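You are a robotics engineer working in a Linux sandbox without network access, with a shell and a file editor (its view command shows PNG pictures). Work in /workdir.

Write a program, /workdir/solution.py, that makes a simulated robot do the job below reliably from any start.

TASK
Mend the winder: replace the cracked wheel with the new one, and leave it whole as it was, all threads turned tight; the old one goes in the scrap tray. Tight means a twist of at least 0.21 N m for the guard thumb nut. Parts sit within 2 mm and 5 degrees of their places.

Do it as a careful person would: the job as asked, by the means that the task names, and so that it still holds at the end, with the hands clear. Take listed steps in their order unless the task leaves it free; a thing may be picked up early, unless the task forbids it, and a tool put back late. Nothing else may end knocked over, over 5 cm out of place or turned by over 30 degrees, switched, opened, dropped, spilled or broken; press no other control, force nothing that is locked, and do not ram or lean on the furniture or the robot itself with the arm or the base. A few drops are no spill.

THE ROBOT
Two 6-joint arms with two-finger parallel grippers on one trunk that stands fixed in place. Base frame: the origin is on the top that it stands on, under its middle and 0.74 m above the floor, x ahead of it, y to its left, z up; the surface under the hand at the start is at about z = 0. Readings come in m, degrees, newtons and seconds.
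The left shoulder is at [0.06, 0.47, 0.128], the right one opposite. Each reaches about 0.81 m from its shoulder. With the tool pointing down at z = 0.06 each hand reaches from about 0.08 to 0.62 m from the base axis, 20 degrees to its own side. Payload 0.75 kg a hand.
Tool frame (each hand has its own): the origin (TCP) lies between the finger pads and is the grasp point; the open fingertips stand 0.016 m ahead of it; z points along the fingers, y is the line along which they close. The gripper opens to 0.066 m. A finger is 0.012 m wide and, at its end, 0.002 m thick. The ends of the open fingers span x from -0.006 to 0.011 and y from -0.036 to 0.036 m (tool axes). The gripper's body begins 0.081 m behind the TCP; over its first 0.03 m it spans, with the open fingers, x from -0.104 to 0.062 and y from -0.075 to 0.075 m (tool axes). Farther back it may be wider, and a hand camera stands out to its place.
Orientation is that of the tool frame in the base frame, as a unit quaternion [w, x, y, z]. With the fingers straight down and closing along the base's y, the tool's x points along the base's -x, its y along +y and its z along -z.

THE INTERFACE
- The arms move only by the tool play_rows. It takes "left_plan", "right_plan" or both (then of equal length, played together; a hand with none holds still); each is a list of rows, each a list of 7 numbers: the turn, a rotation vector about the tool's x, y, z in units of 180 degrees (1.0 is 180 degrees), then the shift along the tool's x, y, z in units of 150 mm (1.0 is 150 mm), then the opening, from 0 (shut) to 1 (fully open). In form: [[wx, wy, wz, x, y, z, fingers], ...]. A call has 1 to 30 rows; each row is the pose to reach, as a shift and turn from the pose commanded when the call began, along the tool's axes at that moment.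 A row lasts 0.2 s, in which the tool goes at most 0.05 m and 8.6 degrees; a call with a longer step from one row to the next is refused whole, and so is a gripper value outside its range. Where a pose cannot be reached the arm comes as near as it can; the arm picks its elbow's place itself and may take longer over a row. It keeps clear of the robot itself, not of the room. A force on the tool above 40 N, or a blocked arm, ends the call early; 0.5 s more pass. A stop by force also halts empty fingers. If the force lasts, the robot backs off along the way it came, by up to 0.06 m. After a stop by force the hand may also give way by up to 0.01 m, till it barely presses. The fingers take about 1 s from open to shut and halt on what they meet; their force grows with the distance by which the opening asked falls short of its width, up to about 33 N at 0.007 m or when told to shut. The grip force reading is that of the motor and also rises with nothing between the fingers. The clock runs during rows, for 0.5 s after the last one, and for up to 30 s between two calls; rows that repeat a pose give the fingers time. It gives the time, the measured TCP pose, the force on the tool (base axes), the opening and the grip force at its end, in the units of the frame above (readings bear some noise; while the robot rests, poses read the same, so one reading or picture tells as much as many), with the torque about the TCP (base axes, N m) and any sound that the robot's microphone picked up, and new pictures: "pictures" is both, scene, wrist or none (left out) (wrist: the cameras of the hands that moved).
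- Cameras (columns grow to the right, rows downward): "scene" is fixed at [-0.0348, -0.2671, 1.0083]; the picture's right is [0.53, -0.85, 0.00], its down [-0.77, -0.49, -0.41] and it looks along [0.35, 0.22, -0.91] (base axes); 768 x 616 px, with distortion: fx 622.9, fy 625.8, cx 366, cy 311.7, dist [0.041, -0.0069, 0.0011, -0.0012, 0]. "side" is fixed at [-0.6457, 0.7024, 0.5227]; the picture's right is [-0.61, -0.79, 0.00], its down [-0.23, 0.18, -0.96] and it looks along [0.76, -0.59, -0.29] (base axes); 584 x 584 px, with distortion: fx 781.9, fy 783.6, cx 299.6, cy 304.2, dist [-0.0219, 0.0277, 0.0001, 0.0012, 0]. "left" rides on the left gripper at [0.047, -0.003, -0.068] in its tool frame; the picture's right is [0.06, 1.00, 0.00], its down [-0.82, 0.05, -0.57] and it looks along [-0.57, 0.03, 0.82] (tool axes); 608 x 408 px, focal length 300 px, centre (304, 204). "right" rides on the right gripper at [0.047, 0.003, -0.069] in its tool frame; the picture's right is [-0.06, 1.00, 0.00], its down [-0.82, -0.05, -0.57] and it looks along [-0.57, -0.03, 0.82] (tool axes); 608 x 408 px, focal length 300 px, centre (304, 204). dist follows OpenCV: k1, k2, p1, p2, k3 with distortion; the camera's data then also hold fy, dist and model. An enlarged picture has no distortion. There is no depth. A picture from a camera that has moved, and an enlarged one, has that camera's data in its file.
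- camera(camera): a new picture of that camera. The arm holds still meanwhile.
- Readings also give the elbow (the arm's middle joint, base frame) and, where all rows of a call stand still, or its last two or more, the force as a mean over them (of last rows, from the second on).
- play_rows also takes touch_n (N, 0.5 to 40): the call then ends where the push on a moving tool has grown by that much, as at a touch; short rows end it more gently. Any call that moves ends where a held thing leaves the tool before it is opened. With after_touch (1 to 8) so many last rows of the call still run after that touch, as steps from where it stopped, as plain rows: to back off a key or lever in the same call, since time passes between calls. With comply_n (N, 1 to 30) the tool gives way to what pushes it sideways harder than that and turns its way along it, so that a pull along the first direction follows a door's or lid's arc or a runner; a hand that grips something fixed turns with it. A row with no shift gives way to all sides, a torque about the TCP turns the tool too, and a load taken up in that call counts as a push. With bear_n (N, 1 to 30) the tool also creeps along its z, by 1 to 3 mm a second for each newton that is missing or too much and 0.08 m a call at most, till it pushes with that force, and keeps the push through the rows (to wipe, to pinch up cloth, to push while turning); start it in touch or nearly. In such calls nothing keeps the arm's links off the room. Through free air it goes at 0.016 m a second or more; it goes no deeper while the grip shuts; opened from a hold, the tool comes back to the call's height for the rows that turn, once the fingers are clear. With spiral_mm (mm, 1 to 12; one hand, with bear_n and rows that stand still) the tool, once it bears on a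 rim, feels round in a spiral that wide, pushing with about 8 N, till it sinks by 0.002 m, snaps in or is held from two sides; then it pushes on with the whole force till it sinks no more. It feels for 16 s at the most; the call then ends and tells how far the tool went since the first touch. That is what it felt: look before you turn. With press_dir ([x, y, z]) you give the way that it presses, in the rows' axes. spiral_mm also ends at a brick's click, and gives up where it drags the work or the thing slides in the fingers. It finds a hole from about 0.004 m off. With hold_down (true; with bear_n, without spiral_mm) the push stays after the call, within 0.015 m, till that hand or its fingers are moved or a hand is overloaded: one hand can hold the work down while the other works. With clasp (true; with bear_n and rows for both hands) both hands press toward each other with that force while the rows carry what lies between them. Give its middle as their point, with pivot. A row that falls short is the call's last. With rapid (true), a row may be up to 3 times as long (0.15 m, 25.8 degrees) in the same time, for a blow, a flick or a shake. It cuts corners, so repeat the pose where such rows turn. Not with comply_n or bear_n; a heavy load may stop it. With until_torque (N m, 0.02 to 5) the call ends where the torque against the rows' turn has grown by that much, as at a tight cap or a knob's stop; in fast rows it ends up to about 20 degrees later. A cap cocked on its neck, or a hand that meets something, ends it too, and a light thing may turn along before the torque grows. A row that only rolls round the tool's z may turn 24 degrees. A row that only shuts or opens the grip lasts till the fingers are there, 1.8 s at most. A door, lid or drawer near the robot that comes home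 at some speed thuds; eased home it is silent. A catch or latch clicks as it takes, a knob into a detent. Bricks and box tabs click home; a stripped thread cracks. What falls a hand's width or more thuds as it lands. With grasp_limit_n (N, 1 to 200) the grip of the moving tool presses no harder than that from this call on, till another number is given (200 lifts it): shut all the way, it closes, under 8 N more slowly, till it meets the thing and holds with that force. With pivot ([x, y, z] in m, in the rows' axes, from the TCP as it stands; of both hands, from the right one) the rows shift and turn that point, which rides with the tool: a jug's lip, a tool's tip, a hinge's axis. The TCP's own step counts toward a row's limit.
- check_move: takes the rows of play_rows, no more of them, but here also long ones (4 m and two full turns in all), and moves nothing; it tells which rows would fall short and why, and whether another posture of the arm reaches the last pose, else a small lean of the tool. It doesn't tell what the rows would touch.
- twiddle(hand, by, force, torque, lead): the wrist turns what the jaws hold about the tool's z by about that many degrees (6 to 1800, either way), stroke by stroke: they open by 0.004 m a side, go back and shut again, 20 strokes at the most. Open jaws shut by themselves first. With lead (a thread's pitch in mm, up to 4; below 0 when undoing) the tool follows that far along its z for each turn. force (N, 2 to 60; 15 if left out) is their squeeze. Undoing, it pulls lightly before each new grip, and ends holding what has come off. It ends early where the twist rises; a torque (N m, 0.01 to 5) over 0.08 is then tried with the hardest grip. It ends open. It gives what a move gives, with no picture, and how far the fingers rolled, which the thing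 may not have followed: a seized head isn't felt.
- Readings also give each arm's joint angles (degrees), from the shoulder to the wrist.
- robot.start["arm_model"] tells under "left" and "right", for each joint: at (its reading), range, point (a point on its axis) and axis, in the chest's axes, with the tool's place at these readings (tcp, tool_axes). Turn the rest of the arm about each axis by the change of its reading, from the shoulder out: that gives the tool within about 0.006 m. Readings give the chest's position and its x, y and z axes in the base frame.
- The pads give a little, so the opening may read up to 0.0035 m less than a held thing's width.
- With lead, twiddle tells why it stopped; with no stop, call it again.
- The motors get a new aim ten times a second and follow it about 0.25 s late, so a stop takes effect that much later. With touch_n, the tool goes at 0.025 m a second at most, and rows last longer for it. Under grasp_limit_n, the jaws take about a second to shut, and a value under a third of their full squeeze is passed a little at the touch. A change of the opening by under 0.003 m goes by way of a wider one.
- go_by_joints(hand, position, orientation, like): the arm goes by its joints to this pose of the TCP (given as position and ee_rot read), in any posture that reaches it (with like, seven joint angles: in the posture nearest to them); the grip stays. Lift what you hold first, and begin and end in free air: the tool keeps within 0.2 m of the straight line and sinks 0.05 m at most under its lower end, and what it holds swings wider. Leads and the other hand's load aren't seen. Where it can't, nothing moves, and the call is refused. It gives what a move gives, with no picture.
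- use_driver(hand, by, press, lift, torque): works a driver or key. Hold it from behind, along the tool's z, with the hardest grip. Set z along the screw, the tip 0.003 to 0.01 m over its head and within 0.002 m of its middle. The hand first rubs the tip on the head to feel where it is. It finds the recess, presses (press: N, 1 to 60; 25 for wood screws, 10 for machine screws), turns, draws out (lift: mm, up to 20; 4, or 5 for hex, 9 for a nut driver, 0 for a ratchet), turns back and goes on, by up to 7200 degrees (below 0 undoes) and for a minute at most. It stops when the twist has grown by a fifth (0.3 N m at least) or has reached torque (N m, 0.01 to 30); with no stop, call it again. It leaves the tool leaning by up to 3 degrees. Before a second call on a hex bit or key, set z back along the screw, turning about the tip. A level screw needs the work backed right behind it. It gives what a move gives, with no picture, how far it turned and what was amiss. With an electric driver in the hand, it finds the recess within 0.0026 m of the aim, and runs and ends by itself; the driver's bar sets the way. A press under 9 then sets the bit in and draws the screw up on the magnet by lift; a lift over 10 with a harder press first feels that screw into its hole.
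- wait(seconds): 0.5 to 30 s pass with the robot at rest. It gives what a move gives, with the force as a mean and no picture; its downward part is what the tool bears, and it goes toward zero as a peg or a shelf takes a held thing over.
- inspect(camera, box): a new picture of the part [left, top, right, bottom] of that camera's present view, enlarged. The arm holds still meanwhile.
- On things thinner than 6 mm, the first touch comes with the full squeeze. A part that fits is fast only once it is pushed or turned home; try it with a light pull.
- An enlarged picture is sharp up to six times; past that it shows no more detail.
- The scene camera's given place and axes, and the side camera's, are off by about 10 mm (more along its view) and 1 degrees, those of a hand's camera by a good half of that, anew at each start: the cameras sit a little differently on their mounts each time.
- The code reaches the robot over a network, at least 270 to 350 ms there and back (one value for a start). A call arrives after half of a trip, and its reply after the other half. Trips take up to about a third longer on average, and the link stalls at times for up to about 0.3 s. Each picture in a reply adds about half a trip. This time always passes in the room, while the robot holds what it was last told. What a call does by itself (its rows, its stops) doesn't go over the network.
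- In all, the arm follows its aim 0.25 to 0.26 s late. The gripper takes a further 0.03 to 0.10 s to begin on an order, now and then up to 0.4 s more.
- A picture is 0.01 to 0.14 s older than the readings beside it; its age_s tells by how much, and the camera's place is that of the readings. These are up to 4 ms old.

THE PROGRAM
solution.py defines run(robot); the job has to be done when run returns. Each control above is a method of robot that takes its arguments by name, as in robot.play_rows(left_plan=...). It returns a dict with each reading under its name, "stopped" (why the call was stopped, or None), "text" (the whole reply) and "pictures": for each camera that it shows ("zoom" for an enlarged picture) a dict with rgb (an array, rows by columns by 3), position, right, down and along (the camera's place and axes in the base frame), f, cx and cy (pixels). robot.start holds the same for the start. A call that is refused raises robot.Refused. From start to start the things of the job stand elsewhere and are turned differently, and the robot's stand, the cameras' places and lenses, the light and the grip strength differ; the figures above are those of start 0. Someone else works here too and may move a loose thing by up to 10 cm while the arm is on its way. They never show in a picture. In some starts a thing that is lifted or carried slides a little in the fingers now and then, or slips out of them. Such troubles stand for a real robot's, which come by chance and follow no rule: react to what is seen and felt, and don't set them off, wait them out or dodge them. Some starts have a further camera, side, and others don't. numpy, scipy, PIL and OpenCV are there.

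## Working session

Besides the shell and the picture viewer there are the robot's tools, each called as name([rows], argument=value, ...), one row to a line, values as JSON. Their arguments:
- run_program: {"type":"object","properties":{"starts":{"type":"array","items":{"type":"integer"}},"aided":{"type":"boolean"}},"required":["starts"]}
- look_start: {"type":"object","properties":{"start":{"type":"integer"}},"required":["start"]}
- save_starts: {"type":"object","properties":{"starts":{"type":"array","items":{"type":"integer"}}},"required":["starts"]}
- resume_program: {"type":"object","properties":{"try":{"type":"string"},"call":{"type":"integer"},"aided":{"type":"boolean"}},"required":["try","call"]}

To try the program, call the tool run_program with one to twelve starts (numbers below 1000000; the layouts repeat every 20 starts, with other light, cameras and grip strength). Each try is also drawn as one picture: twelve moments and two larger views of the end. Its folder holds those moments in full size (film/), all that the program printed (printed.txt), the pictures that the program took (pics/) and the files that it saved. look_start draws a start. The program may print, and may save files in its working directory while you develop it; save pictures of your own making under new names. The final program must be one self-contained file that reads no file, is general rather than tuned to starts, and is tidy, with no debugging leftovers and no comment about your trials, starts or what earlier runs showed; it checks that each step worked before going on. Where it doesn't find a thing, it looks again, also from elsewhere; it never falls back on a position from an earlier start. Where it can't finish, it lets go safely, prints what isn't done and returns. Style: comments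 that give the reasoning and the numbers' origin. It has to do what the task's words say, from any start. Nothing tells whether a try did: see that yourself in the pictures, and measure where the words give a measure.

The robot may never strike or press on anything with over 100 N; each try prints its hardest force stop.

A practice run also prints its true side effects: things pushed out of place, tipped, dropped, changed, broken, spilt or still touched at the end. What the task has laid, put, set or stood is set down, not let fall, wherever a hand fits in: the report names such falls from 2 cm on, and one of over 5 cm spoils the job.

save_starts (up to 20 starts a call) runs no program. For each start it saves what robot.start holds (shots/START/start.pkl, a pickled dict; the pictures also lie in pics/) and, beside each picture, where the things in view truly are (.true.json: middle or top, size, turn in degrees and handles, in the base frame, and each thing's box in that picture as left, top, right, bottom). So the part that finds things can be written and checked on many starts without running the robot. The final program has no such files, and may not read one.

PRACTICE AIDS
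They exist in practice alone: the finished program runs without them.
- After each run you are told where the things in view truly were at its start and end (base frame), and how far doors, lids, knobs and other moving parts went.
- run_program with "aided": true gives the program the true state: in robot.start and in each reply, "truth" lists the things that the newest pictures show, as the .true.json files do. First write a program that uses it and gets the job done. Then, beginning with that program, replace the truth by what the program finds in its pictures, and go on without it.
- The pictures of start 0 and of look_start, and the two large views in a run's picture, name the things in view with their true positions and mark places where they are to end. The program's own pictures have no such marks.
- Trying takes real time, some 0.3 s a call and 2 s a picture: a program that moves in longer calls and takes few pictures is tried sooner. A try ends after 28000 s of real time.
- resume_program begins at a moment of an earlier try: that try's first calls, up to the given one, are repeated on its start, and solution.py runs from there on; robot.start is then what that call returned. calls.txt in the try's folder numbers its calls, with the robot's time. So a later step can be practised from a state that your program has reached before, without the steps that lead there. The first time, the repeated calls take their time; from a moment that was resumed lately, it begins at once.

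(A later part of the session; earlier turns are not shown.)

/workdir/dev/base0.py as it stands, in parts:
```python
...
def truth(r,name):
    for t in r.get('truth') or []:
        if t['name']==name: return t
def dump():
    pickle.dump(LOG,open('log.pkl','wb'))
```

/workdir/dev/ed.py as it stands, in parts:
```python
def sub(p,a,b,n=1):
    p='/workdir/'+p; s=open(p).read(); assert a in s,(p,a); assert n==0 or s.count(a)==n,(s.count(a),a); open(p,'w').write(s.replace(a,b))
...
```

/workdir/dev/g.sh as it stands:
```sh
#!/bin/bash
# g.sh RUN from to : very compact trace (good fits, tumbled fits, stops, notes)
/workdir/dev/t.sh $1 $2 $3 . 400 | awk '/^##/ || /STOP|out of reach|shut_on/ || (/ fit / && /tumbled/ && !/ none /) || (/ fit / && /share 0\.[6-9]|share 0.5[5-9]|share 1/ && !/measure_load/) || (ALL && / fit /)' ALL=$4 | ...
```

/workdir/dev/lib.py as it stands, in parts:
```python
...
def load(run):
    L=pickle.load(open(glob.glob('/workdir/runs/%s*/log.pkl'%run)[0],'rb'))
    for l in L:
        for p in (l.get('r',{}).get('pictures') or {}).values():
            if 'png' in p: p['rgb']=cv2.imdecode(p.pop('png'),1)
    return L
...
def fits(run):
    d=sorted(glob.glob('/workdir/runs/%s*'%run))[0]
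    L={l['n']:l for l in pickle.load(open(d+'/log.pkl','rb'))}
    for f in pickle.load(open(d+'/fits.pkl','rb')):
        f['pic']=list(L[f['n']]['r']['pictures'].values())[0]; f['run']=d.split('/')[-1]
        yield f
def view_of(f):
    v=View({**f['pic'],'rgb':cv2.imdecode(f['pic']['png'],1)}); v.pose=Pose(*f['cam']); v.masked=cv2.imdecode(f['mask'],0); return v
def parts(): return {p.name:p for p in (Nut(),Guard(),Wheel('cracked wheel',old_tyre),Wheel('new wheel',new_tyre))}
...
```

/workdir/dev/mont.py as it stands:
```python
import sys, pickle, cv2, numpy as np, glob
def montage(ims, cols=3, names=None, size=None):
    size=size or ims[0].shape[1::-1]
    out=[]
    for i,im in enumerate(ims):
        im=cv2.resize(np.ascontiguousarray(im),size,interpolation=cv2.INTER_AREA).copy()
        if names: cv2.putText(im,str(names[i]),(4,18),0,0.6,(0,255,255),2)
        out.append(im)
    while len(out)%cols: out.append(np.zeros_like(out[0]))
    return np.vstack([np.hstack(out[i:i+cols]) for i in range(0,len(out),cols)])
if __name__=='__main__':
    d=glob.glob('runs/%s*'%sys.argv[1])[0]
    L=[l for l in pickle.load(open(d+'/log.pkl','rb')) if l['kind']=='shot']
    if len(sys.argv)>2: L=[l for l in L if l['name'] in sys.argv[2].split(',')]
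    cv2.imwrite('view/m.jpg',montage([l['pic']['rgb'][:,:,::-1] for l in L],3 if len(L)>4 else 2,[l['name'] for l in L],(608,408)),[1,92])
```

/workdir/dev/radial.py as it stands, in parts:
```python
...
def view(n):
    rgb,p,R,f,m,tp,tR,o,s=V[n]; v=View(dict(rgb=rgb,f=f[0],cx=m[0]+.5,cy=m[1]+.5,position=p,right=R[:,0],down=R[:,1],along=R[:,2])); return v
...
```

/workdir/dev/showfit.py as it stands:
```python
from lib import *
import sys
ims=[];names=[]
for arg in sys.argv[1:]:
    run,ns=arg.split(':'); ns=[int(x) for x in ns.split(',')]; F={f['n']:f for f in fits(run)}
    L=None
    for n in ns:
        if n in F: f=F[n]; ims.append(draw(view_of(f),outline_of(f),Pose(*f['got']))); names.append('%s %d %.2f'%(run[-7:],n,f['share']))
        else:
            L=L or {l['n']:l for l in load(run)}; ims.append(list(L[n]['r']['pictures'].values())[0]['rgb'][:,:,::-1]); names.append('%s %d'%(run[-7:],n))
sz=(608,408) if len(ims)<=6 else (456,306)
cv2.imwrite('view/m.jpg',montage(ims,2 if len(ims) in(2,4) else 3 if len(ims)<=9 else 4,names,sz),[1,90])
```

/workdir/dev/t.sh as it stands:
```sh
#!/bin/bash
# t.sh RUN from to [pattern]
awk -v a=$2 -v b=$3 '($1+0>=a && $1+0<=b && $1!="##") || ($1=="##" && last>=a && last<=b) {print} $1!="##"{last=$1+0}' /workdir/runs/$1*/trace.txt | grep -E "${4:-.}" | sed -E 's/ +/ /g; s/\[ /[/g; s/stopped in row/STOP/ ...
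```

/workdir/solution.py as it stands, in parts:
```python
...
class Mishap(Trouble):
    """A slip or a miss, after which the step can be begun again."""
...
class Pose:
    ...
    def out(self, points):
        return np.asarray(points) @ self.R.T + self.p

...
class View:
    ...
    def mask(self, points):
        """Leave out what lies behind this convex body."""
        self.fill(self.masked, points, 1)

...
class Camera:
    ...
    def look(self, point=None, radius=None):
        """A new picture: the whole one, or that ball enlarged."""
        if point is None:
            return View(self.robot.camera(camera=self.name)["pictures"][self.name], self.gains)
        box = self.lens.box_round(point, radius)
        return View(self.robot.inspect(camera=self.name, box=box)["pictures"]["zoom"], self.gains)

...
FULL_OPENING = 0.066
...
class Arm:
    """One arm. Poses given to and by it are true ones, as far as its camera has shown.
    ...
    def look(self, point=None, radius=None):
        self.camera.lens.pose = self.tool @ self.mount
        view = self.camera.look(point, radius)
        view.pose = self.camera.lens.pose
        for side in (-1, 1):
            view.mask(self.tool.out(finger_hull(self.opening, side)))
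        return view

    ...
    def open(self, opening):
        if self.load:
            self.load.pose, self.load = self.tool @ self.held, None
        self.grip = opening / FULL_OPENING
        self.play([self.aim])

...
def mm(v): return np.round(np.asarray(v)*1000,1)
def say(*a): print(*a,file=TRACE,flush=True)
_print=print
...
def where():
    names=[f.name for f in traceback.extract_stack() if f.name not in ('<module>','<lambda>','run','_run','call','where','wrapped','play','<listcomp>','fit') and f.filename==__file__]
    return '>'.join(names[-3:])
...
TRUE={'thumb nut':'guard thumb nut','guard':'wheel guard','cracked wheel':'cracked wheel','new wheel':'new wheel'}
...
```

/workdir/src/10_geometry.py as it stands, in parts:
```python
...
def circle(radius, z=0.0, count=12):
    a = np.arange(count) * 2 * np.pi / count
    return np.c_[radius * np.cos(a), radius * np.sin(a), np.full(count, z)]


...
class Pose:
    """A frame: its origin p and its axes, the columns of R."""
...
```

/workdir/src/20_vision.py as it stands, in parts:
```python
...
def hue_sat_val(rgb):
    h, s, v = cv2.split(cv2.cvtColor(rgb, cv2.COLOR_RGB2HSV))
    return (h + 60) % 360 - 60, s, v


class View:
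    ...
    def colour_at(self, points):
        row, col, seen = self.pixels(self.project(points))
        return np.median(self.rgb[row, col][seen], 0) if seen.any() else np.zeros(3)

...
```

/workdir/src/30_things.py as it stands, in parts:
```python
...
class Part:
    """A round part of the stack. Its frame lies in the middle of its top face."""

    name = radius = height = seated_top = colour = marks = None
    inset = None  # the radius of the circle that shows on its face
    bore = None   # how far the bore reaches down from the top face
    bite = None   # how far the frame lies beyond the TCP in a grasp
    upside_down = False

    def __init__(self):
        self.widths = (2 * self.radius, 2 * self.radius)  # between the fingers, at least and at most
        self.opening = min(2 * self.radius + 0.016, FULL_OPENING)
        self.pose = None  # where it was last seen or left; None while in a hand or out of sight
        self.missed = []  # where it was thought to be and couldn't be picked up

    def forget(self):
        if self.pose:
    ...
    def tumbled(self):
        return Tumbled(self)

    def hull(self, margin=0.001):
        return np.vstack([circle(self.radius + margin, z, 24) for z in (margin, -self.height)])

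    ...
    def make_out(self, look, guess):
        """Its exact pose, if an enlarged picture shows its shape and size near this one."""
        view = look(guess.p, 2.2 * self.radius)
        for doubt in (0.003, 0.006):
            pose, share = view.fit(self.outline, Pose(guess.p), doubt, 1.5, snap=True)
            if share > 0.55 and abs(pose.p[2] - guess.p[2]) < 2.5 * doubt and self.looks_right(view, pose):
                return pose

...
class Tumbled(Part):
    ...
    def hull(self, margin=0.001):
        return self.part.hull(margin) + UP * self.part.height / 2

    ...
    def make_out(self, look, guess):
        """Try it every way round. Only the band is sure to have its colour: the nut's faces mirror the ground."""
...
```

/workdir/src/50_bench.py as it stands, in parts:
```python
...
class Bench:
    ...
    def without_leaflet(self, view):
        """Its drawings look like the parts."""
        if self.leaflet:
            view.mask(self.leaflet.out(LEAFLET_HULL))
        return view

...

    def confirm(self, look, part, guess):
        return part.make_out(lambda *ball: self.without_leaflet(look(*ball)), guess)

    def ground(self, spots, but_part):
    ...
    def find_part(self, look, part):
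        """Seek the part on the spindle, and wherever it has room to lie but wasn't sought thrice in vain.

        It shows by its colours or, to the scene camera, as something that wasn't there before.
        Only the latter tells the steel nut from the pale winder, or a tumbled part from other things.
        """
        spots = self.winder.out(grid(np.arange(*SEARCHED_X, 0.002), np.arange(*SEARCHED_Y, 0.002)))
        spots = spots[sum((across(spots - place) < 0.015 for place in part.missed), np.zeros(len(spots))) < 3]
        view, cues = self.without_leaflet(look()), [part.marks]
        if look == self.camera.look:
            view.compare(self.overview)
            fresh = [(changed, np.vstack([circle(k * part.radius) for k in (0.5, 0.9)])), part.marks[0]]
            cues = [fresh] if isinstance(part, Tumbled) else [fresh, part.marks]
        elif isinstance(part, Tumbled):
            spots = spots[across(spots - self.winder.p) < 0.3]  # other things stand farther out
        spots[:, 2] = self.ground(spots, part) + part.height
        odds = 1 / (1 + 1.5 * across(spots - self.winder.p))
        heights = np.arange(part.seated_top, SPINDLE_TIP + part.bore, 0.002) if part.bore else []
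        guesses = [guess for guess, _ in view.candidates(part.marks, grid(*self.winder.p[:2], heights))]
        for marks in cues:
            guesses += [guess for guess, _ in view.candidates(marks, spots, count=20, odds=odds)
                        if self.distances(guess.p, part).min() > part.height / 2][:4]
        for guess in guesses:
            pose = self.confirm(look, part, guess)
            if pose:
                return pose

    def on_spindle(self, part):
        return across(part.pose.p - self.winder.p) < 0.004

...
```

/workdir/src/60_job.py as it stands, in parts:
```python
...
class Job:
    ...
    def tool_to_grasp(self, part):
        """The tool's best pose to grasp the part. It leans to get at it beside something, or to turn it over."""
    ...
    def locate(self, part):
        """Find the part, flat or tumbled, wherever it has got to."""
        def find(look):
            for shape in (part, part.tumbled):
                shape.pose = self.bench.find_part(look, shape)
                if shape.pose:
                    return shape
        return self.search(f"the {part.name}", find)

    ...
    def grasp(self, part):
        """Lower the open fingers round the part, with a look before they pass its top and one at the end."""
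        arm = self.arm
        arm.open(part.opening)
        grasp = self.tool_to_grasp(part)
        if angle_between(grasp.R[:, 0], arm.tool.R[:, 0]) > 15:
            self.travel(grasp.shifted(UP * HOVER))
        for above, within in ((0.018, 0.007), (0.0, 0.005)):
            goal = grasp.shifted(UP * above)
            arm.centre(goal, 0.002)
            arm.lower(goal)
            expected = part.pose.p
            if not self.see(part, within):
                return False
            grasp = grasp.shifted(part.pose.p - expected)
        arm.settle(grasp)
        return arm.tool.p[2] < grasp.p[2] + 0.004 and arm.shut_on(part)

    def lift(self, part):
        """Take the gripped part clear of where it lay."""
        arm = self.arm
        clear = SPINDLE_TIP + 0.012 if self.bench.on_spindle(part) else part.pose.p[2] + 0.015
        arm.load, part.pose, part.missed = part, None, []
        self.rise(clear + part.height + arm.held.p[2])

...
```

```bash
cd /workdir && cat > /tmp/e2.py <<'EOF'
import sys; sys.path.insert(0,'/workdir/dev')
from ed import *
J='src/60_job.py'; B='src/50_bench.py'; T='src/30_things.py'
sub(T,'''    upside_down = False
''','''    upside_down = handled = False
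''')
sub(J,'''        """Find the part, flat or tumbled, wherever it has got to."""
        def find(look):
            for shape in (part, part.tumbled):
''','''        """Find the part, wherever it has got to. Once it has been handled, it may have tumbled."""
        def find(look):
            for shape in (part, part.tumbled) if part.handled else (part,):
''')
sub(J,'''        arm.open(part.opening)
        grasp = self.tool_to_grasp(part)
''','''        arm.open(part.opening)
        part.handled, grasp = True, self.tool_to_grasp(part)
''')
sub(J,'''        arm.load, part.pose, part.missed = part, None, []
''','''        arm.load, part.pose, part.missed, part.handled = part, None, [], True
''')
sub(B,'''    def confirm(self, look, part, guess):
        return part.make_out(lambda *ball: self.without_leaflet(look(*ball)), guess)
''','''    def without_lookalikes(self, view, part):
        """The grey and black parts that lie about could pass for one another."""
        for other in self.parts:
            if other.name != part.name and other.colour is not red and other.pose and not self.on_spindle(other):
                view.mask(other.pose.out(other.hull()))
        return self.without_leaflet(view)

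    def confirm(self, look, part, guess):
        return part.make_out(lambda *ball: self.without_lookalikes(look(*ball), part), guess)
''')
sub(B,'''        view, cues = self.without_leaflet(look()), [part.marks]
''','''        view, cues = self.without_lookalikes(look(), part), [part.marks]
''')
EOF
python3 /tmp/e2.py && cat > dev/drop3.py <<'EOF'

# practice only: let the guard and the wheels fall in the middle of real carries
RNG=np.random.default_rng(int(time.time()*1e6)%2**31); QUOTA={'guard':3,'cracked wheel':1,'new wheel':2,'thumb nut':0}; FELL=[]; LEFT={}
def tell(part):
    for cam in ('scene',JOB.arm.side):
        SPY.camera(camera=cam); t=SPY.truth.get(TRUE[part.name])
        if t['n']>=SPY.n: break
    c=mm(np.array(t['centre'])-SPY.spindle).round().astype(int); say('## fell',part.name,c,t['tilt'],t['yaw'])
    return '%d %s %s t%d%s'%(SPY.n,part.name.split()[0],c,t['tilt'],'' if t['n']>=SPY.n else ' stale')
def play(self,aims,_p=Arm.play,**o):
    part=self.load; w=where()
    if part and type(part) is not Tumbled and QUOTA[part.name] and len(aims)>2 and not o and (w.endswith('rise>go') or w.endswith('travel>go')):
        left=LEFT.setdefault(part.name,int(RNG.integers(4,26)))
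        if left<len(aims) or left<40 and 'slip_on' in w and RNG.random()<0.5:
            k=min(left,len(aims)-1); del LEFT[part.name]; QUOTA[part.name]-=1; self.load=None
            if k>1: _p(self,aims[:k-1])
            self.grip=min((2*part.radius+0.005)/FULL_OPENING,1); _p(self,aims[max(k-1,0):k+2]); SPY.wait(seconds=1.5)
            _print(tell(part)); raise Mishap('dropped')
        LEFT[part.name]=max(left-len(aims),1)
    return _p(self,aims,**o)
Arm.play=play
_pr=print
def print(*a,**k):
    if str(a[0]).startswith('dropped'): return say('##',*a)
    _pr(*a,**k)
_steps=Job.steps
Job.steps=lambda self:_steps(self)[:-2]
EOF
dev/build.sh dev && cat dev/drop3.py >> solution.py && python3 -m py_compile solution.py && echo ok
```

```text
ok
```

run_program(starts=[183,184,185,186,187,188,189,190,191,192,194,198], aided=true)

```text
start 183: the program ran to its end; ended at 925 s after 685 calls; force stops 0; side effects: none; picture: runs/029_start183/film.png
truly, at the start (base frame, m): new wheel middle [0.318, 0.226, 0.007], turned 122.0 degrees; wheel guard middle [0.245, 0.08, 0.059], turned -90.0 degrees; guard thumb nut middle [0.245, 0.08, 0.079], turned -90.0 degrees; scrap tray top [0.225, -0.16, 0.004], turned -90.0 degrees; leaflet middle [0.499, 0.126, 0.133], turned -81.0 degrees; scrap tray middle [0.225, -0.16, 0.013], turned -90.0 degrees
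truly, at the end (base frame, m): new wheel middle [0.245, 0.08, 0.058], turned -175.0 degrees; wheel guard middle [0.245, 0.08, 0.059], turned 163.0 degrees; guard thumb nut middle [0.145, 0.083, 0.008], turned -54.0 degrees; cracked wheel middle [0.219, -0.156, 0.011], turned -71.0 degrees; scrap tray top [0.225, -0.159, 0.004], turned -90.0 degrees; flask cup middle [0.565, -0.46, 0.232], turned -90.0 degrees; vacuum flask middle [0.565, -0.46, 0.127], turned -90.0 degrees; scrap tray middle [0.225, -0.159, 0.013], turned -90.0 degrees
130 guard [-96  67  13] t0
243 cracked [-101  -74    7] t0
478 new [80 63  7] t0
513 new [13 31 53] t180
590 guard [-88  81  13] t0
621 guard [-93  96  13] t0
real s 758

start 184: the simulator could not run this start; take another

start 185: the program ran to its end; ended at 707 s after 482 calls; force stops 0; side effects: none; picture: runs/029_start185/film.png
truly, at the start (base frame, m): new wheel middle [0.158, 0.1, 0.007], turned 173.0 degrees; wheel guard middle [0.295, 0.03, 0.059], turned -90.0 degrees; guard thumb nut middle [0.295, 0.03, 0.079], turned -90.0 degrees; scrap tray top [0.275, -0.21, 0.004], turned -90.0 degrees; scrap tray middle [0.275, -0.21, 0.013], turned -90.0 degrees; leaflet middle [0.513, -0.011, 0.133], turned -76.0 degrees
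truly, at the end (base frame, m): new wheel middle [0.295, 0.03, 0.058], turned 102.0 degrees; wheel guard middle [0.295, 0.029, 0.059], turned 147.0 degrees; guard thumb nut middle [0.185, 0.029, 0.008], turned -19.0 degrees; cracked wheel middle [0.27, -0.212, 0.011], turned -63.0 degrees; scrap tray top [0.275, -0.211, 0.004], turned -90.0 degrees; flask cup middle [0.615, -0.51, 0.232], turned -90.0 degrees; scrap tray middle [0.275, -0.211, 0.013], turned -90.0 degrees; vacuum flask middle [0.615, -0.51, 0.127], turned -90.0 degrees
148 guard [-104  132   13] t0
198 guard [-155  146   13] t0
235 guard [-152  149   13] t0
333 cracked [ -45 -228   11] t0
real s 625

start 186: the program ran to its end; ended at 886 s after 504 calls; force stops 0; side effects: none; picture: runs/029_start186/film.png
truly, at the start (base frame, m): new wheel middle [0.317, -0.029, 0.007], turned -109.0 degrees; wheel guard middle [0.195, 0.03, 0.059], turned -90.0 degrees; guard thumb nut middle [0.195, 0.03, 0.079], turned -90.0 degrees; scrap tray top [0.175, -0.21, 0.004], turned -90.0 degrees; leaflet middle [0.475, 0.009, 0.133], turned -89.0 degrees; scrap tray middle [0.175, -0.21, 0.013], turned -90.0 degrees; flask cup middle [0.515, -0.51, 0.232], turned -90.0 degrees; vacuum flask middle [0.515, -0.51, 0.127], turned -90.0 degrees
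truly, at the end (base frame, m): new wheel middle [0.317, -0.029, 0.007], turned -109.0 degrees; wheel guard middle [0.203, 0.039, 0.074], turned -85.0 degrees; guard thumb nut middle [0.093, 0.108, 0.008], turned -31.0 degrees; cracked wheel middle [0.195, 0.03, 0.058], turned -89.0 degrees; scrap tray top [0.175, -0.21, 0.004], turned -90.0 degrees; flask cup middle [0.515, -0.51, 0.232], turned -90.0 degrees; vacuum flask middle [0.515, -0.51, 0.127], turned -90.0 degrees; scrap tray middle [0.175, -0.21, 0.013], turned -90.0 degrees
147 guard [ 8  9 74] t39
stopped, as the guard can't be found. Not done: take off the guard; put the cracked wheel in the tray; fit the new wheel; fit the guard
real s 821

start 187: the program ran to its end; ended at 689 s after 517 calls; force stops 0; side effects: bw worn was dropped, not set down; picture: runs/029_start187/film.png
truly, at the start (base frame, m): new wheel middle [0.226, 0.306, 0.007], turned -112.0 degrees; wheel guard middle [0.145, 0.08, 0.059], turned -90.0 degrees; guard thumb nut middle [0.145, 0.08, 0.079], turned -90.0 degrees; scrap tray top [0.125, -0.16, 0.004], turned -90.0 degrees; flask cup middle [0.465, -0.46, 0.232], turned -90.0 degrees; vacuum flask middle [0.465, -0.46, 0.127], turned -90.0 degrees; leaflet middle [0.372, 0.101, 0.133], turned -90.0 degrees
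truly, at the end (base frame, m): new wheel middle [0.226, 0.306, 0.007], turned -112.0 degrees; wheel guard middle [0.008, 0.222, 0.013], turned -20.0 degrees; guard thumb nut middle [0.036, 0.159, 0.008], turned 27.0 degrees; cracked wheel middle [0.192, -0.021, 0.007], turned -135.0 degrees; scrap tray top [0.125, -0.16, 0.004], turned -90.0 degrees; flask cup middle [0.465, -0.46, 0.232], turned -90.0 degrees; vacuum flask middle [0.465, -0.46, 0.127], turned -90.0 degrees; leaflet middle [0.372, 0.101, 0.133], turned -90.0 degrees
125 guard [88 23 13] t180
162 guard [88 55 13] t180
196 guard [79 58 13] t180
268 cracked [  47 -101    7] t0
stopped, as the cracked wheel can't be grasped. Not done: put the cracked wheel in the tray; fit the new wheel; fit the guard
real s 601

start 188: the program ran to its end; ended at 980 s after 656 calls; force stops 0; side effects: none; picture: runs/029_start188/film.png
truly, at the start (base frame, m): new wheel middle [0.171, 0.244, 0.007], turned 51.0 degrees; wheel guard middle [0.145, 0.03, 0.059], turned -90.0 degrees; guard thumb nut middle [0.145, 0.03, 0.079], turned -90.0 degrees; scrap tray top [0.125, -0.21, 0.004], turned -90.0 degrees; leaflet middle [0.374, -0.009, 0.133], turned -83.0 degrees; scrap tray middle [0.125, -0.21, 0.013], turned -90.0 degrees
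truly, at the end (base frame, m): new wheel middle [0.145, 0.03, 0.058], turned 172.0 degrees; wheel guard middle [0.145, 0.03, 0.059], turned 85.0 degrees; guard thumb nut middle [0.024, 0.149, 0.008], turned -26.0 degrees; cracked wheel middle [0.13, -0.21, 0.011], turned -109.0 degrees; scrap tray top [0.125, -0.21, 0.004], turned -90.0 degrees; flask cup middle [0.465, -0.51, 0.232], turned -90.0 degrees; vacuum flask middle [0.465, -0.51, 0.127], turned -90.0 degrees; scrap tray middle [0.125, -0.21, 0.013], turned -90.0 degrees
143 guard [ 0  0 59] t0
193 guard [-75 165  13] t0
281 cracked [-56 -98   7] t180
414 new [-11 101  53] t180
492 new [-11 104  53] t180
594 guard [-73 188  13] t0
real s 851

start 189: the program ran to its end; ended at 668 s after 512 calls; force stops 0; side effects: none; picture: runs/029_start189/film.png
truly, at the start (base frame, m): new wheel middle [0.32, 0.324, 0.007], turned -133.0 degrees; wheel guard middle [0.245, 0.08, 0.059], turned -90.0 degrees; guard thumb nut middle [0.245, 0.08, 0.079], turned -90.0 degrees; scrap tray top [0.225, -0.16, 0.004], turned -90.0 degrees; flask cup middle [0.565, -0.46, 0.232], turned -90.0 degrees; vacuum flask middle [0.565, -0.46, 0.127], turned -90.0 degrees; leaflet middle [0.473, 0.049, 0.133], turned -101.0 degrees; calculator middle [0.515, 0.62, 0.01], turned -100.0 degrees
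truly, at the end (base frame, m): new wheel middle [0.32, 0.324, 0.007], turned -133.0 degrees; wheel guard middle [0.127, 0.17, 0.013], turned 178.0 degrees; guard thumb nut middle [0.146, 0.081, 0.008], turned -48.0 degrees; cracked wheel middle [0.135, 0.0, 0.007], turned 7.0 degrees; scrap tray top [0.225, -0.16, 0.004], turned -90.0 degrees; flask cup middle [0.565, -0.46, 0.232], turned -90.0 degrees; vacuum flask middle [0.565, -0.46, 0.127], turned -90.0 degrees; scrap tray middle [0.225, -0.16, 0.013], turned -90.0 degrees; calculator middle [0.515, 0.62, 0.01], turned -100.0 degrees
136 guard [-102   90   13] t0
208 cracked [-25  15  53] t180
stopped, as the cracked wheel can't be grasped. Not done: put the cracked wheel in the tray; fit the new wheel; fit the guard
real s 540

start 190: the program ran to its end; ended at 1483 s after 953 calls; force stops 0; side effects: none; picture: runs/029_start190/film.png
truly, at the start (base frame, m): new wheel middle [0.151, -0.029, 0.007], turned 154.0 degrees; wheel guard middle [0.245, 0.03, 0.059], turned -90.0 degrees; guard thumb nut middle [0.245, 0.03, 0.079], turned -90.0 degrees; scrap tray top [0.225, -0.21, 0.004], turned -90.0 degrees; scrap tray middle [0.225, -0.21, 0.013], turned -90.0 degrees; leaflet middle [0.504, -0.057, 0.133], turned -91.0 degrees; flask cup middle [0.565, -0.51, 0.232], turned -90.0 degrees
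truly, at the end (base frame, m): new wheel middle [0.245, 0.03, 0.058], turned -3.0 degrees; wheel guard middle [0.244, 0.03, 0.059], turned -175.0 degrees; guard thumb nut middle [0.143, 0.049, 0.008], turned -37.0 degrees; cracked wheel middle [0.223, -0.211, 0.011], turned -65.0 degrees; scrap tray top [0.225, -0.21, 0.004], turned -90.0 degrees; flask cup middle [0.565, -0.51, 0.232], turned -90.0 degrees; vacuum flask middle [0.565, -0.51, 0.127], turned -90.0 degrees; scrap tray middle [0.225, -0.21, 0.013], turned -90.0 degrees; calculator middle [0.515, 0.57, 0.01], turned -100.0 degrees
143 guard [ 1  8 75] t44
565 guard [-119  114   13] t0
601 guard [-122  108   13] t0
682 cracked [ 0  0 58] t0
770 new [-269  128   20] t90
849 new [ 95 157   7] t180
real s 1170

start 191: the program ran to its end; ended at 663 s after 506 calls; force stops 0; side effects: bw worn was dropped, not set down; picture: runs/029_start191/film.png
truly, at the start (base frame, m): new wheel middle [0.234, 0.3, 0.007], turned -132.0 degrees; wheel guard middle [0.245, -0.02, 0.059], turned -90.0 degrees; guard thumb nut middle [0.245, -0.02, 0.079], turned -90.0 degrees; scrap tray top [0.225, -0.26, 0.004], turned -90.0 degrees; leaflet middle [0.512, 0.096, 0.133], turned -95.0 degrees; scrap tray middle [0.225, -0.26, 0.013], turned -90.0 degrees
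truly, at the end (base frame, m): new wheel middle [0.234, 0.3, 0.007], turned -132.0 degrees; wheel guard middle [0.126, 0.119, 0.013], turned 9.0 degrees; guard thumb nut middle [0.147, 0.04, 0.008], turned -34.0 degrees; cracked wheel middle [0.424, -0.262, 0.02], turned -31.0 degrees; scrap tray top [0.225, -0.26, 0.004], turned -90.0 degrees; flask cup middle [0.565, -0.56, 0.232], turned -90.0 degrees; scrap tray middle [0.225, -0.26, 0.013], turned -90.0 degrees; vacuum flask middle [0.565, -0.56, 0.127], turned -90.0 degrees; calculator middle [0.515, 0.52, 0.01], turned -100.0 degrees
127 guard [-129   82   21] t162
215 guard [-138  185   13] t180
309 cracked [ 179 -242   20] t90
stopped, as the cracked wheel can't be grasped. Not done: put the cracked wheel in the tray; fit the new wheel; fit the guard
real s 551

start 192: the program ran to its end; ended at 847 s after 660 calls; force stops 0; side effects: bw worn was dropped, not set down; picture: runs/029_start192/film.png
truly, at the start (base frame, m): new wheel middle [0.371, 0.009, 0.007], turned -52.0 degrees; wheel guard middle [0.295, 0.08, 0.059], turned -90.0 degrees; guard thumb nut middle [0.295, 0.08, 0.079], turned -90.0 degrees; scrap tray top [0.275, -0.16, 0.004], turned -90.0 degrees; scrap tray middle [0.275, -0.16, 0.013], turned -90.0 degrees; leaflet middle [0.543, 0.099, 0.133], turned -81.0 degrees; flask cup middle [0.615, -0.46, 0.232], turned -90.0 degrees
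truly, at the end (base frame, m): new wheel middle [0.371, 0.009, 0.007], turned -52.0 degrees; wheel guard middle [0.178, 0.16, 0.013], turned -44.0 degrees; guard thumb nut middle [0.197, 0.073, 0.008], turned 35.0 degrees; cracked wheel middle [0.217, 0.067, 0.018], turned -97.0 degrees; scrap tray top [0.275, -0.16, 0.004], turned -90.0 degrees; flask cup middle [0.615, -0.46, 0.232], turned -90.0 degrees; vacuum flask middle [0.615, -0.46, 0.127], turned -90.0 degrees; scrap tray middle [0.275, -0.16, 0.013], turned -90.0 degrees
the thumb nut slipped out of the fingers; trying again
167 guard [-61 114  29] t90
287 cracked [-78 -13  18] t43
420 right hand out of reach, approached as far as the arm can: row 11 (row 11: joint 5 at its end (1 is at the shoulder); sh
the right arm fell short; trying again
stopped, as the cracked wheel can't be grasped. Not done: put the cracked wheel in the tray; fit the new wheel; fit the guard
real s 744

start 194: the program ran to its end; ended at 799 s after 576 calls; force stops 0; side effects: none; picture: runs/029_start194/film.png
truly, at the start (base frame, m): new wheel middle [0.125, 0.104, 0.007], turned -17.0 degrees; wheel guard middle [0.245, -0.07, 0.059], turned -90.0 degrees; guard thumb nut middle [0.245, -0.07, 0.079], turned -90.0 degrees; scrap tray top [0.225, -0.31, 0.004], turned -90.0 degrees; scrap tray middle [0.225, -0.31, 0.013], turned -90.0 degrees; calculator middle [0.515, 0.47, 0.01], turned -100.0 degrees; flask cup middle [0.565, -0.61, 0.232], turned -90.0 degrees; leaflet middle [0.484, 0.017, 0.133], turned -86.0 degrees
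truly, at the end (base frame, m): new wheel middle [0.245, -0.07, 0.058], turned -23.0 degrees; wheel guard middle [0.245, -0.071, 0.059], turned -106.0 degrees; guard thumb nut middle [0.146, -0.1, 0.008], turned 172.0 degrees; cracked wheel middle [0.213, -0.309, 0.011], turned -162.0 degrees; scrap tray top [0.225, -0.31, 0.004], turned -90.0 degrees; flask cup middle [0.565, -0.61, 0.232], turned -90.0 degrees; scrap tray middle [0.225, -0.31, 0.013], turned -90.0 degrees; vacuum flask middle [0.565, -0.61, 0.127], turned -90.0 degrees; calculator middle [0.515, 0.47, 0.01], turned -100.0 degrees
138 guard [ 1  0 59] t0
175 guard [ 0 -1 59] t0
253 cracked [ 0 52 53] t180
407 new [-100   38    7] t0
443 new [-100   36    7] t0
522 guard [-111 -112   13] t0
real s 650

start 198: the program ran to its end; ended at 1169 s after 814 calls; force stops 0; side effects: none; picture: runs/029_start198/film.png
truly, at the start (base frame, m): new wheel middle [0.162, 0.35, 0.007], turned 40.0 degrees; wheel guard middle [0.145, 0.08, 0.059], turned -90.0 degrees; guard thumb nut middle [0.145, 0.08, 0.079], turned -90.0 degrees; scrap tray top [0.125, -0.16, 0.004], turned -90.0 degrees; flask cup middle [0.465, -0.46, 0.232], turned -90.0 degrees; vacuum flask middle [0.465, -0.46, 0.127], turned -90.0 degrees; leaflet middle [0.354, 0.205, 0.133], turned -79.0 degrees; calculator middle [0.415, 0.62, 0.01], turned -100.0 degrees
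truly, at the end (base frame, m): new wheel middle [0.145, 0.08, 0.058], turned -145.0 degrees; wheel guard middle [0.145, 0.081, 0.059], turned 28.0 degrees; guard thumb nut middle [0.035, 0.149, 0.008], turned -24.0 degrees; cracked wheel middle [0.117, -0.158, 0.011], turned 114.0 degrees; scrap tray top [0.125, -0.16, 0.004], turned -90.0 degrees; flask cup middle [0.465, -0.46, 0.232], turned -90.0 degrees; vacuum flask middle [0.465, -0.46, 0.127], turned -90.0 degrees; leaflet middle [0.354, 0.205, 0.133], turned -79.0 degrees; calculator middle [0.415, 0.62, 0.01], turned -100.0 degrees
145 guard [15 -2 74] t36
359 guard [-110  121   29] t90
441 guard [-159   18   13] t0
532 cracked [  59 -127    7] t0
618 new [ 15 272   7] t0
655 new [ 245 -426   20] t90
real s 902
```

```bash
cd /workdir && dev/g.sh 029_start187 268 330 1 130 | grep -v "share 0.[0-2]\| 0\.[0-2][0-9] " | head -24; echo; dev/g.sh 029_start189 208 330 1 130 | grep -v " 0\.[0-2][0-9] " | head -36
```

```text
 275 fit find_part cracked 0.77 at [45 -99 11] ERR [-1 1 -1] tt 0
 282 fit take_over>get_bearings>calibrate <lambda> 0.91 
 283 fit pick>take_over>get_bearings W 0.71 
 288 fit see cracked 0.54 at [47 -99 12] ERR [0 1 -1] tt 0
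 288 fit see cracked 0.55 at [47 -99 12] ERR [0 1 -1] tt 0
 290 fit find_part cracked 0.59 at [47 -99 12. ] ERR [0 1 -1] tt 0
 300 fit see cracked 0.45 at [48 -99 12] ERR [1 1 -1] tt 0
 300 fit see cracked 0.45 at [48 -99 12] ERR [1 1 -1] tt 0
 302 fit find_part cracked 0.50 at [48 -99 12] ERR [1 1 -0] tt 0
 302 fit find_part cracked 0.51 at [48 -99 12] ERR [1 1 -0] tt 0
 312 fit see cracked 0.57 at [48 -99 12] ERR [1 1 -1] tt 0
 322 fit see cracked 0.47 at [48. -99 12] ERR [1. 1 -1] tt 0
 322 fit see cracked 0.47 at [48. -99 12] ERR [1. 1 -1] tt 0

 215 fit find_part cracked 0.81 at [-27 13 62] ERR [-2 -1 3] tt 180
 220 fit pick>see>sight W 0.84 
 221 fit see cracked 0.80 at [-25. 15 59] ERR [0. 0 -0] tt 180
 231 fit grasp>see>sight W 0.87 
 232 fit see cracked 0.96 at [-24 14 59] ERR [0 -0 -0] tt 180
 236 fit grasp>see>sight W 0.82 
 237 fit see cracked 0.91 at [-25 14 59] ERR [-0 -0 -0] tt 180
 240 l 346 grasp>shut_on>open 1 p -23 14 62 lag -1 1 -3 F 2 -1 5 M -0.06 o 37 
 242 fit bring>set_aside>measure_load cracked 0.94 at [-23 18. 87] ERR [-0 0. -1. ] tt 179 held [1 -0 4. ]
 251 l 362 put_down>sink>shift 7 p -110 -81 17 lag -3 0 -3 F -0 -0 0 M 0 o 37 STOP 5 touch
 254 fit see cracked 0.66 at [-109 -79 13] ERR [0 0 0] tt 180
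 264 fit take_over>get_bearings>calibrate <lambda> 0.97 
 265 fit pick>take_over>get_bearings W 0.82 
 270 fit see cracked 0.78 at [-108 -80 13] ERR [1 -0 -0] tt 180
 279 fit see cracked 0.69 at [-109 -81 13] ERR [0 -1 -0] tt 180
 284 fit see cracked 0.31 at [-108 -80 12] ERR [1 -0 -1] tt 180
 284 fit see cracked 0.30 at [-108 -80 11] ERR [1 -0 -1] tt 180
 286 fit find_part cracked 0.40 at [-109. -80 13] ERR [1. -0 -0] tt 180
 286 fit find_part cracked 0.41 at [-108 -80 12] ERR [1 -0 -0] tt 180
 294 fit see cracked 0.77 at [-109. -80 13. ] ERR [1. -0 -0] tt 180
 303 fit see cracked 0.59 at [-109 -80 14] ERR [0 -0 0] tt 180
 308 fit see cracked 0.52 at [-108 -80 12. ] ERR [1 -0 -1] tt 180
 308 fit see cracked 0.52 at [-108 -80 11] ERR [1 -0 -1] tt 180
 310 fit find_part cracked 0.58 at [-109. -79 13] ERR [1. 0 -0. ] tt 180
 310 fit find_part cracked 0.53 at [-109. -79 13] ERR [1. 0 0] tt 180
 318 fit see cracked 0.75 at [-109 -80 13] ERR [0 -0 -0] tt 180
 327 fit see cracked 0.73 at [-108 -80 12] ERR [1 -0 -0] tt 180
```

```bash
cd /workdir && python3 dev/showfit.py 029_start187:288,300 029_start189:232,279,284,308
```

```text
(no output)
```

View /workdir/view/m.jpg

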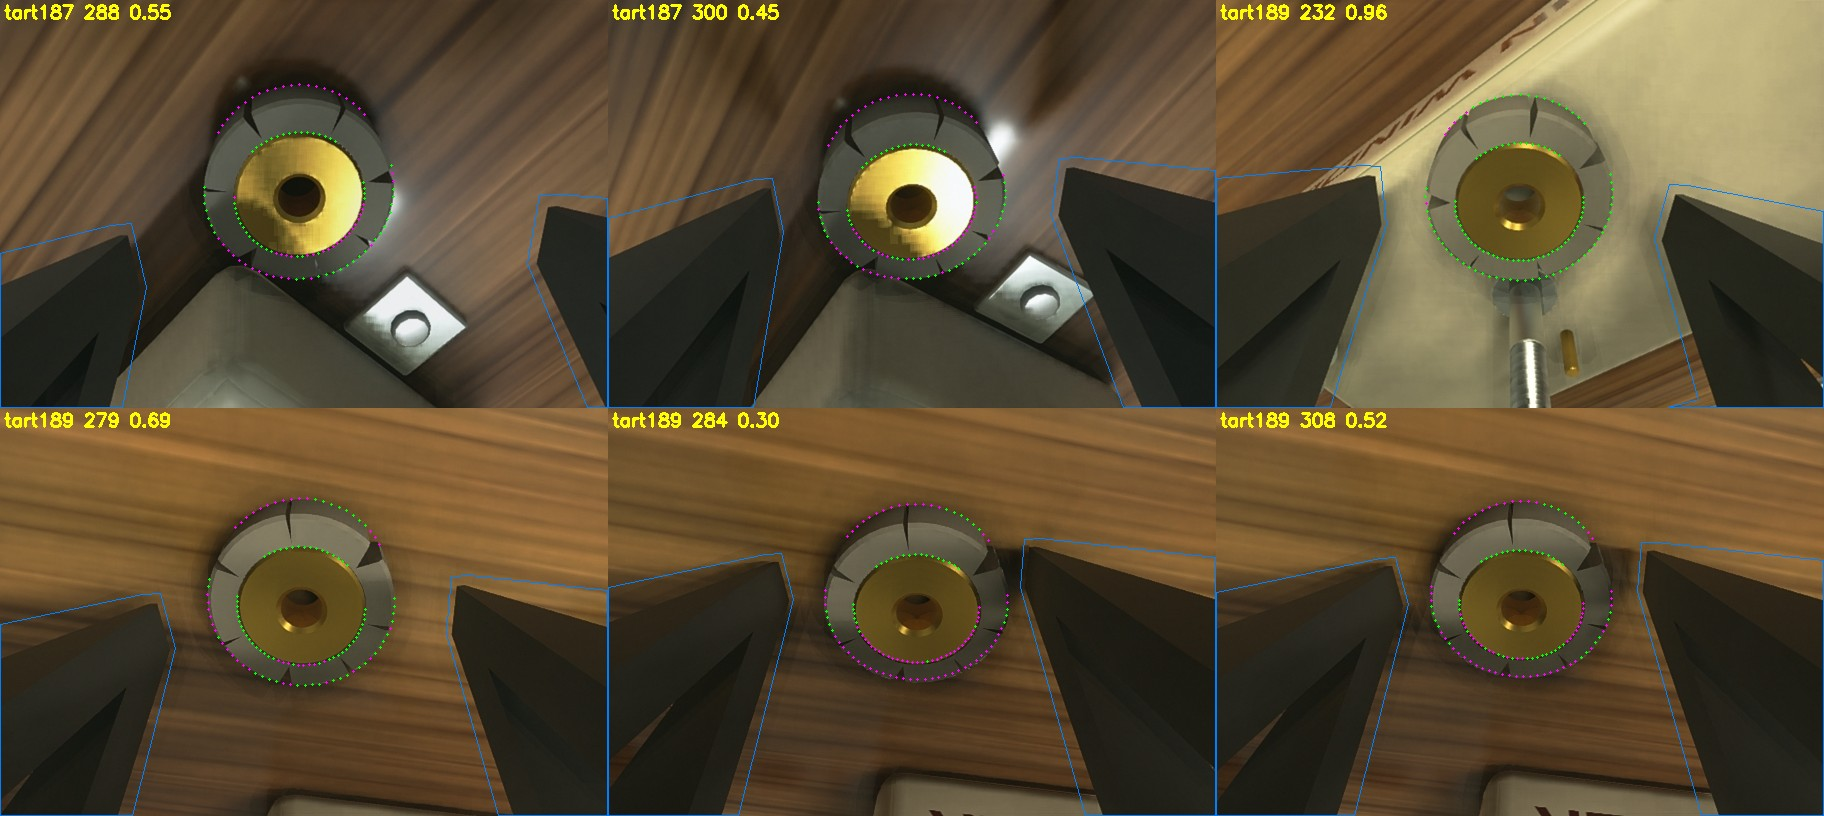

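```bash
cd /workdir && cat > dev/flatset.py <<'EOF'
# collects fits of flat parts (not in hand) that lie near the truth, plus wrong candidates
from lib import *
PP=parts(); pos=[]; neg=[]
for d in sorted(glob.glob('/workdir/runs/0*')):
    r=d.split('/')[-1]
    if r<'016' or r.startswith('020'): continue
    try: FF=list(fits(r))
    except Exception: continue
    seen=set()
    for f in FF:
        if f['kind'] not in PP or f['n'] in seen or f['where'].endswith('measure_load'): continue
        seen.add(f['n']); t=f['truth']
        if not t: continue
        e=f['guess'][0]-f['W'][0]-t[0]
        flat=t[1] is not None and (t[1]<6 or t[1]>174 and f['kind']!='guard')
        if flat and np.linalg.norm(e[:2])<0.008 and abs(e[2])<0.008: pos.append(f)
        elif np.linalg.norm(e[:2])>0.05: neg.append(f)
pickle.dump((pos,neg),open('/tmp/flatset.pkl','wb'))
for k in PP:
    p=[f['share'] for f in pos if f['kind']==k]; n=[f['share'] for f in neg if f['kind']==k]
    print(k,len(p),np.percentile(p,[0,1,5,25,50]),'neg',len(n),np.percentile(n,[50,90,99,100]))
EOF
python3 dev/flatset.py && cat > /tmp/t2.py <<'EOF'
import sys; sys.path.insert(0,'/workdir/dev')
from lib import *
pos,neg=pickle.load(open('/tmp/flatset.pkl','rb'))
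for k in ('cracked wheel','new wheel'):
    rows=[]
    for f in pos:
        if f['kind']!=k: continue
        v=view_of(f); P=Pose(*f['got']); c=v.colour_at(P.out(circle(0.016))); h,s,val=hue_sat_val(c[None,None].astype(np.float32))
        far=np.linalg.norm(v.pose.p-P.p)>0.5
        rows.append((far,P.p[2]>0.04,float(s[0,0]),float(val[0,0])))
    rows=np.array(rows)
    for far in (0,1):
        for up in (0,1):
            x=rows[(rows[:,0]==far)&(rows[:,1]==up)]
            if len(x): print(k,'scene' if far else 'hand','on winder' if up else 'low',len(x),'s',np.percentile(x[:,2],[1,50,95,100]).round(2),'v',np.percentile(x[:,3],[0,1,5,50,95,99,100]).round())
EOF
python3 /tmp/t2.py
```

```text
thumb nut 2257 [0.     0.7279 0.8125 0.8854 0.9375] neg 728 [0.1979 0.3438 0.6332 0.8202]
guard 571 [0.     0.549  0.7188 0.85   0.9333] neg 71 [0.0333 0.1333 0.1767 0.2   ]
cracked wheel 571 [0.0417 0.3058 0.4958 0.6833 0.7833] neg 107 [0.1154 0.2825 0.5157 0.5333]
new wheel 401 [0.3667 0.6068 0.6667 0.8167 0.8833] neg 66 [0.     0.15   0.7105 0.7419]
cracked wheel hand low 295 s [0.1  0.16 0.26 0.57] v [ 60.  61.  66. 107. 143. 159. 170.]
cracked wheel hand on winder 226 s [0.07 0.15 0.23 0.27] v [ 69.  79.  96. 120. 149. 156. 167.]
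cracked wheel scene low 47 s [0.08 0.17 0.24 0.26] v [ 89.  94. 104. 126. 158. 164. 166.]
cracked wheel scene on winder 3 s [0.15 0.17 0.19 0.19] v [130. 130. 131. 136. 138. 138. 138.]
new wheel hand low 214 s [0.06 0.12 0.18 0.2 ] v [24. 27. 30. 46. 64. 75. 82.]
new wheel hand on winder 79 s [0.05 0.12 0.17 0.22] v [27. 28. 29. 47. 61. 63. 64.]
new wheel scene low 107 s [0.05 0.1  0.15 0.21] v [39. 45. 48. 54. 67. 73. 78.]
new wheel scene on winder 1 s [0.12 0.12 0.12 0.12] v [56. 56. 56. 56. 56. 56. 56.]
```

```bash
cd /workdir && cat > /tmp/t3.py <<'EOF'
import sys; sys.path.insert(0,'/workdir/dev')
import lib; from lib import *
pos,neg=pickle.load(open('/tmp/flatset.pkl','rb'))
for f in neg:
    if f['share']>0.5: print(f['run'],f['n'],f['kind'],f['where'],round(f['share'],2),mm(f['got'][0]-f['W'][0]),mm(f['truth'][0]),f['truth'][1])
print()
for k in ('guard','thumb nut','new wheel'):
  for f in pos:
    if f['kind']==k and f['share']<0.58: print(f['run'],f['n'],f['kind'],f['where'],round(f['share'],2),mm(f['got'][0]-f['W'][0]),mm(f['truth'][0]),f['truth'][1])
EOF
python3 /tmp/t3.py | sed -E 's/ +/ /g; s/>confirm>make_out//' | cut -c1-140
```

```text
017_start12 128 thumb nut search>find_part>confirm 0.54 [ -3. -98.2 17.5] [-151. -234. 22.5] 90
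017_start2 231 cracked wheel search>find_part>confirm 0.52 [ 21.1 197.1 13.7] [109. -83. 13.5] 0
017_start2 240 cracked wheel search>find_part>confirm 0.53 [ 16.5 194. 14.4] [109. -83. 13.5] 0
022_start18 141 thumb nut search>find_part>confirm 0.73 [224.7 569.5 12.3] [ 71. 255. 22.5] 90
022_start18 197 thumb nut search>find_part>confirm 0.67 [222.5 557. 18.5] [ 71. 255. 22.5] 90
024_start102 276 thumb nut find_part>confirm><genexpr> 0.74 [ -42.4 -137.2 10.8] [45. 59. 61.5] 0
024_start102 304 thumb nut find_part>confirm><genexpr> 0.75 [ -42.4 -139.9 11.7] [45. 59. 61.5] 0
024_start102 334 thumb nut find_part>confirm><genexpr> 0.79 [ -42.8 -139.7 11.7] [45. 59. 61.5] 0
024_start102 365 thumb nut find_part>confirm><genexpr> 0.72 [ -43.6 -140.1 11.9] [45. 59. 61.5] 0
024_start110 158 thumb nut find_part>confirm><genexpr> 0.74 [ -4.2 -113.7 6.4] [-39. 46. 61.5] 0
026_start150 900 thumb nut find_part 0.82 [ 1.4 -120.8 11.9] [-26. 42. 68.5] 90
029_start198 624 new wheel find_part 0.69 [ -29.8 -245.3 25.4] [ 15. 272. 13.5] 0
029_start198 661 new wheel find_part 0.74 [ -29.8 -245.2 25.5] [ 245. -426. 26.5] 90
029_start198 663 new wheel find_part 0.66 [ -29.8 -245.2 25.4] [ 245. -426. 26.5] 90

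017_start15 273 guard pick>see>confirm 0.0 [-238.9 -0.4 26.8] [-234. 0. 26.] 0
022_start19 139 guard set_aside>see>confirm 0.56 [ 81.1 -136.8 25.7] [ 80. -137. 26.] 0
029_start183 616 guard see 0.55 [-86.5 80.4 26.2] [-88. 81. 26.] 0
029_start185 154 guard find_part 0.55 [-99. 132. 25.5] [-104. 132. 26.] 0
029_start185 158 guard find_part 0.55 [-99. 132. 25.5] [-104. 132. 26.] 0
029_start185 204 guard find_part 0.53 [-148.3 145.3 25.3] [-155. 146. 26.] 0
029_start185 241 guard find_part 0.55 [-146.1 148.4 25.5] [-152. 149. 26.] 0
029_start185 243 guard find_part 0.55 [-146.1 148.4 25.5] [-152. 149. 26.] 0
029_start198 446 guard find_part 0.54 [-164.3 16. 26.7] [-159. 18. 26.] 0
029_start198 450 guard find_part 0.54 [-164.3 16. 26.7] [-159. 18. 26.] 0
016_start4 71 thumb nut set_aside>see>find_part 0.0 [100. -22.7 15. ] [ 98. -21. 15.5] 0
016_start4 87 thumb nut pick>see>find_part 0.0 [ 94. -22.7 15. ] [ 98. -21. 15.5] 0
026_start142 549 thumb nut find_part 0.49 [ 33.3 -26.9 63.9] [ 33. -28. 61.5] 0
026_start144 242 thumb nut see 0.09 [ 71. -127. 17.5] [ 72. -131. 15.5] 180
026_start144 518 thumb nut see 0.1 [ 69.2 -126. 16.7] [ 72. -130. 15.5] 180
026_start145 276 thumb nut see 0.5 [-115.6 6.8 20.6] [-111. 10. 15.5] 180
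026_start145 434 thumb nut see 0.51 [-107.9 13.8 19.7] [-105. 13. 15.5] 180
026_start145 472 thumb nut see 0.56 [-114.3 6.4 20.3] [-110. 10. 15.5] 180
026_start146 269 thumb nut see 0.4 [ 78.7 -122. 19.9] [ 85. -133. 15.5] 180
026_start150 749 thumb nut see 0.08 [ -82.2 -126.8 15.2] [ -87. -129. 15.5] 180
016_start1 6 new wheel survey>find_part 0.56 [117.7 262.2 11.2] [119. 264. 13.5] 0
026_start145 8 new wheel find_part 0.37 [-137.9 69.5 13.5] [-137. 70. 13.5] 0
029_start198 7 new wheel find_part 0.57 [ 18. 273.4 17.7] [ 17. 270. 13.5] 0
```

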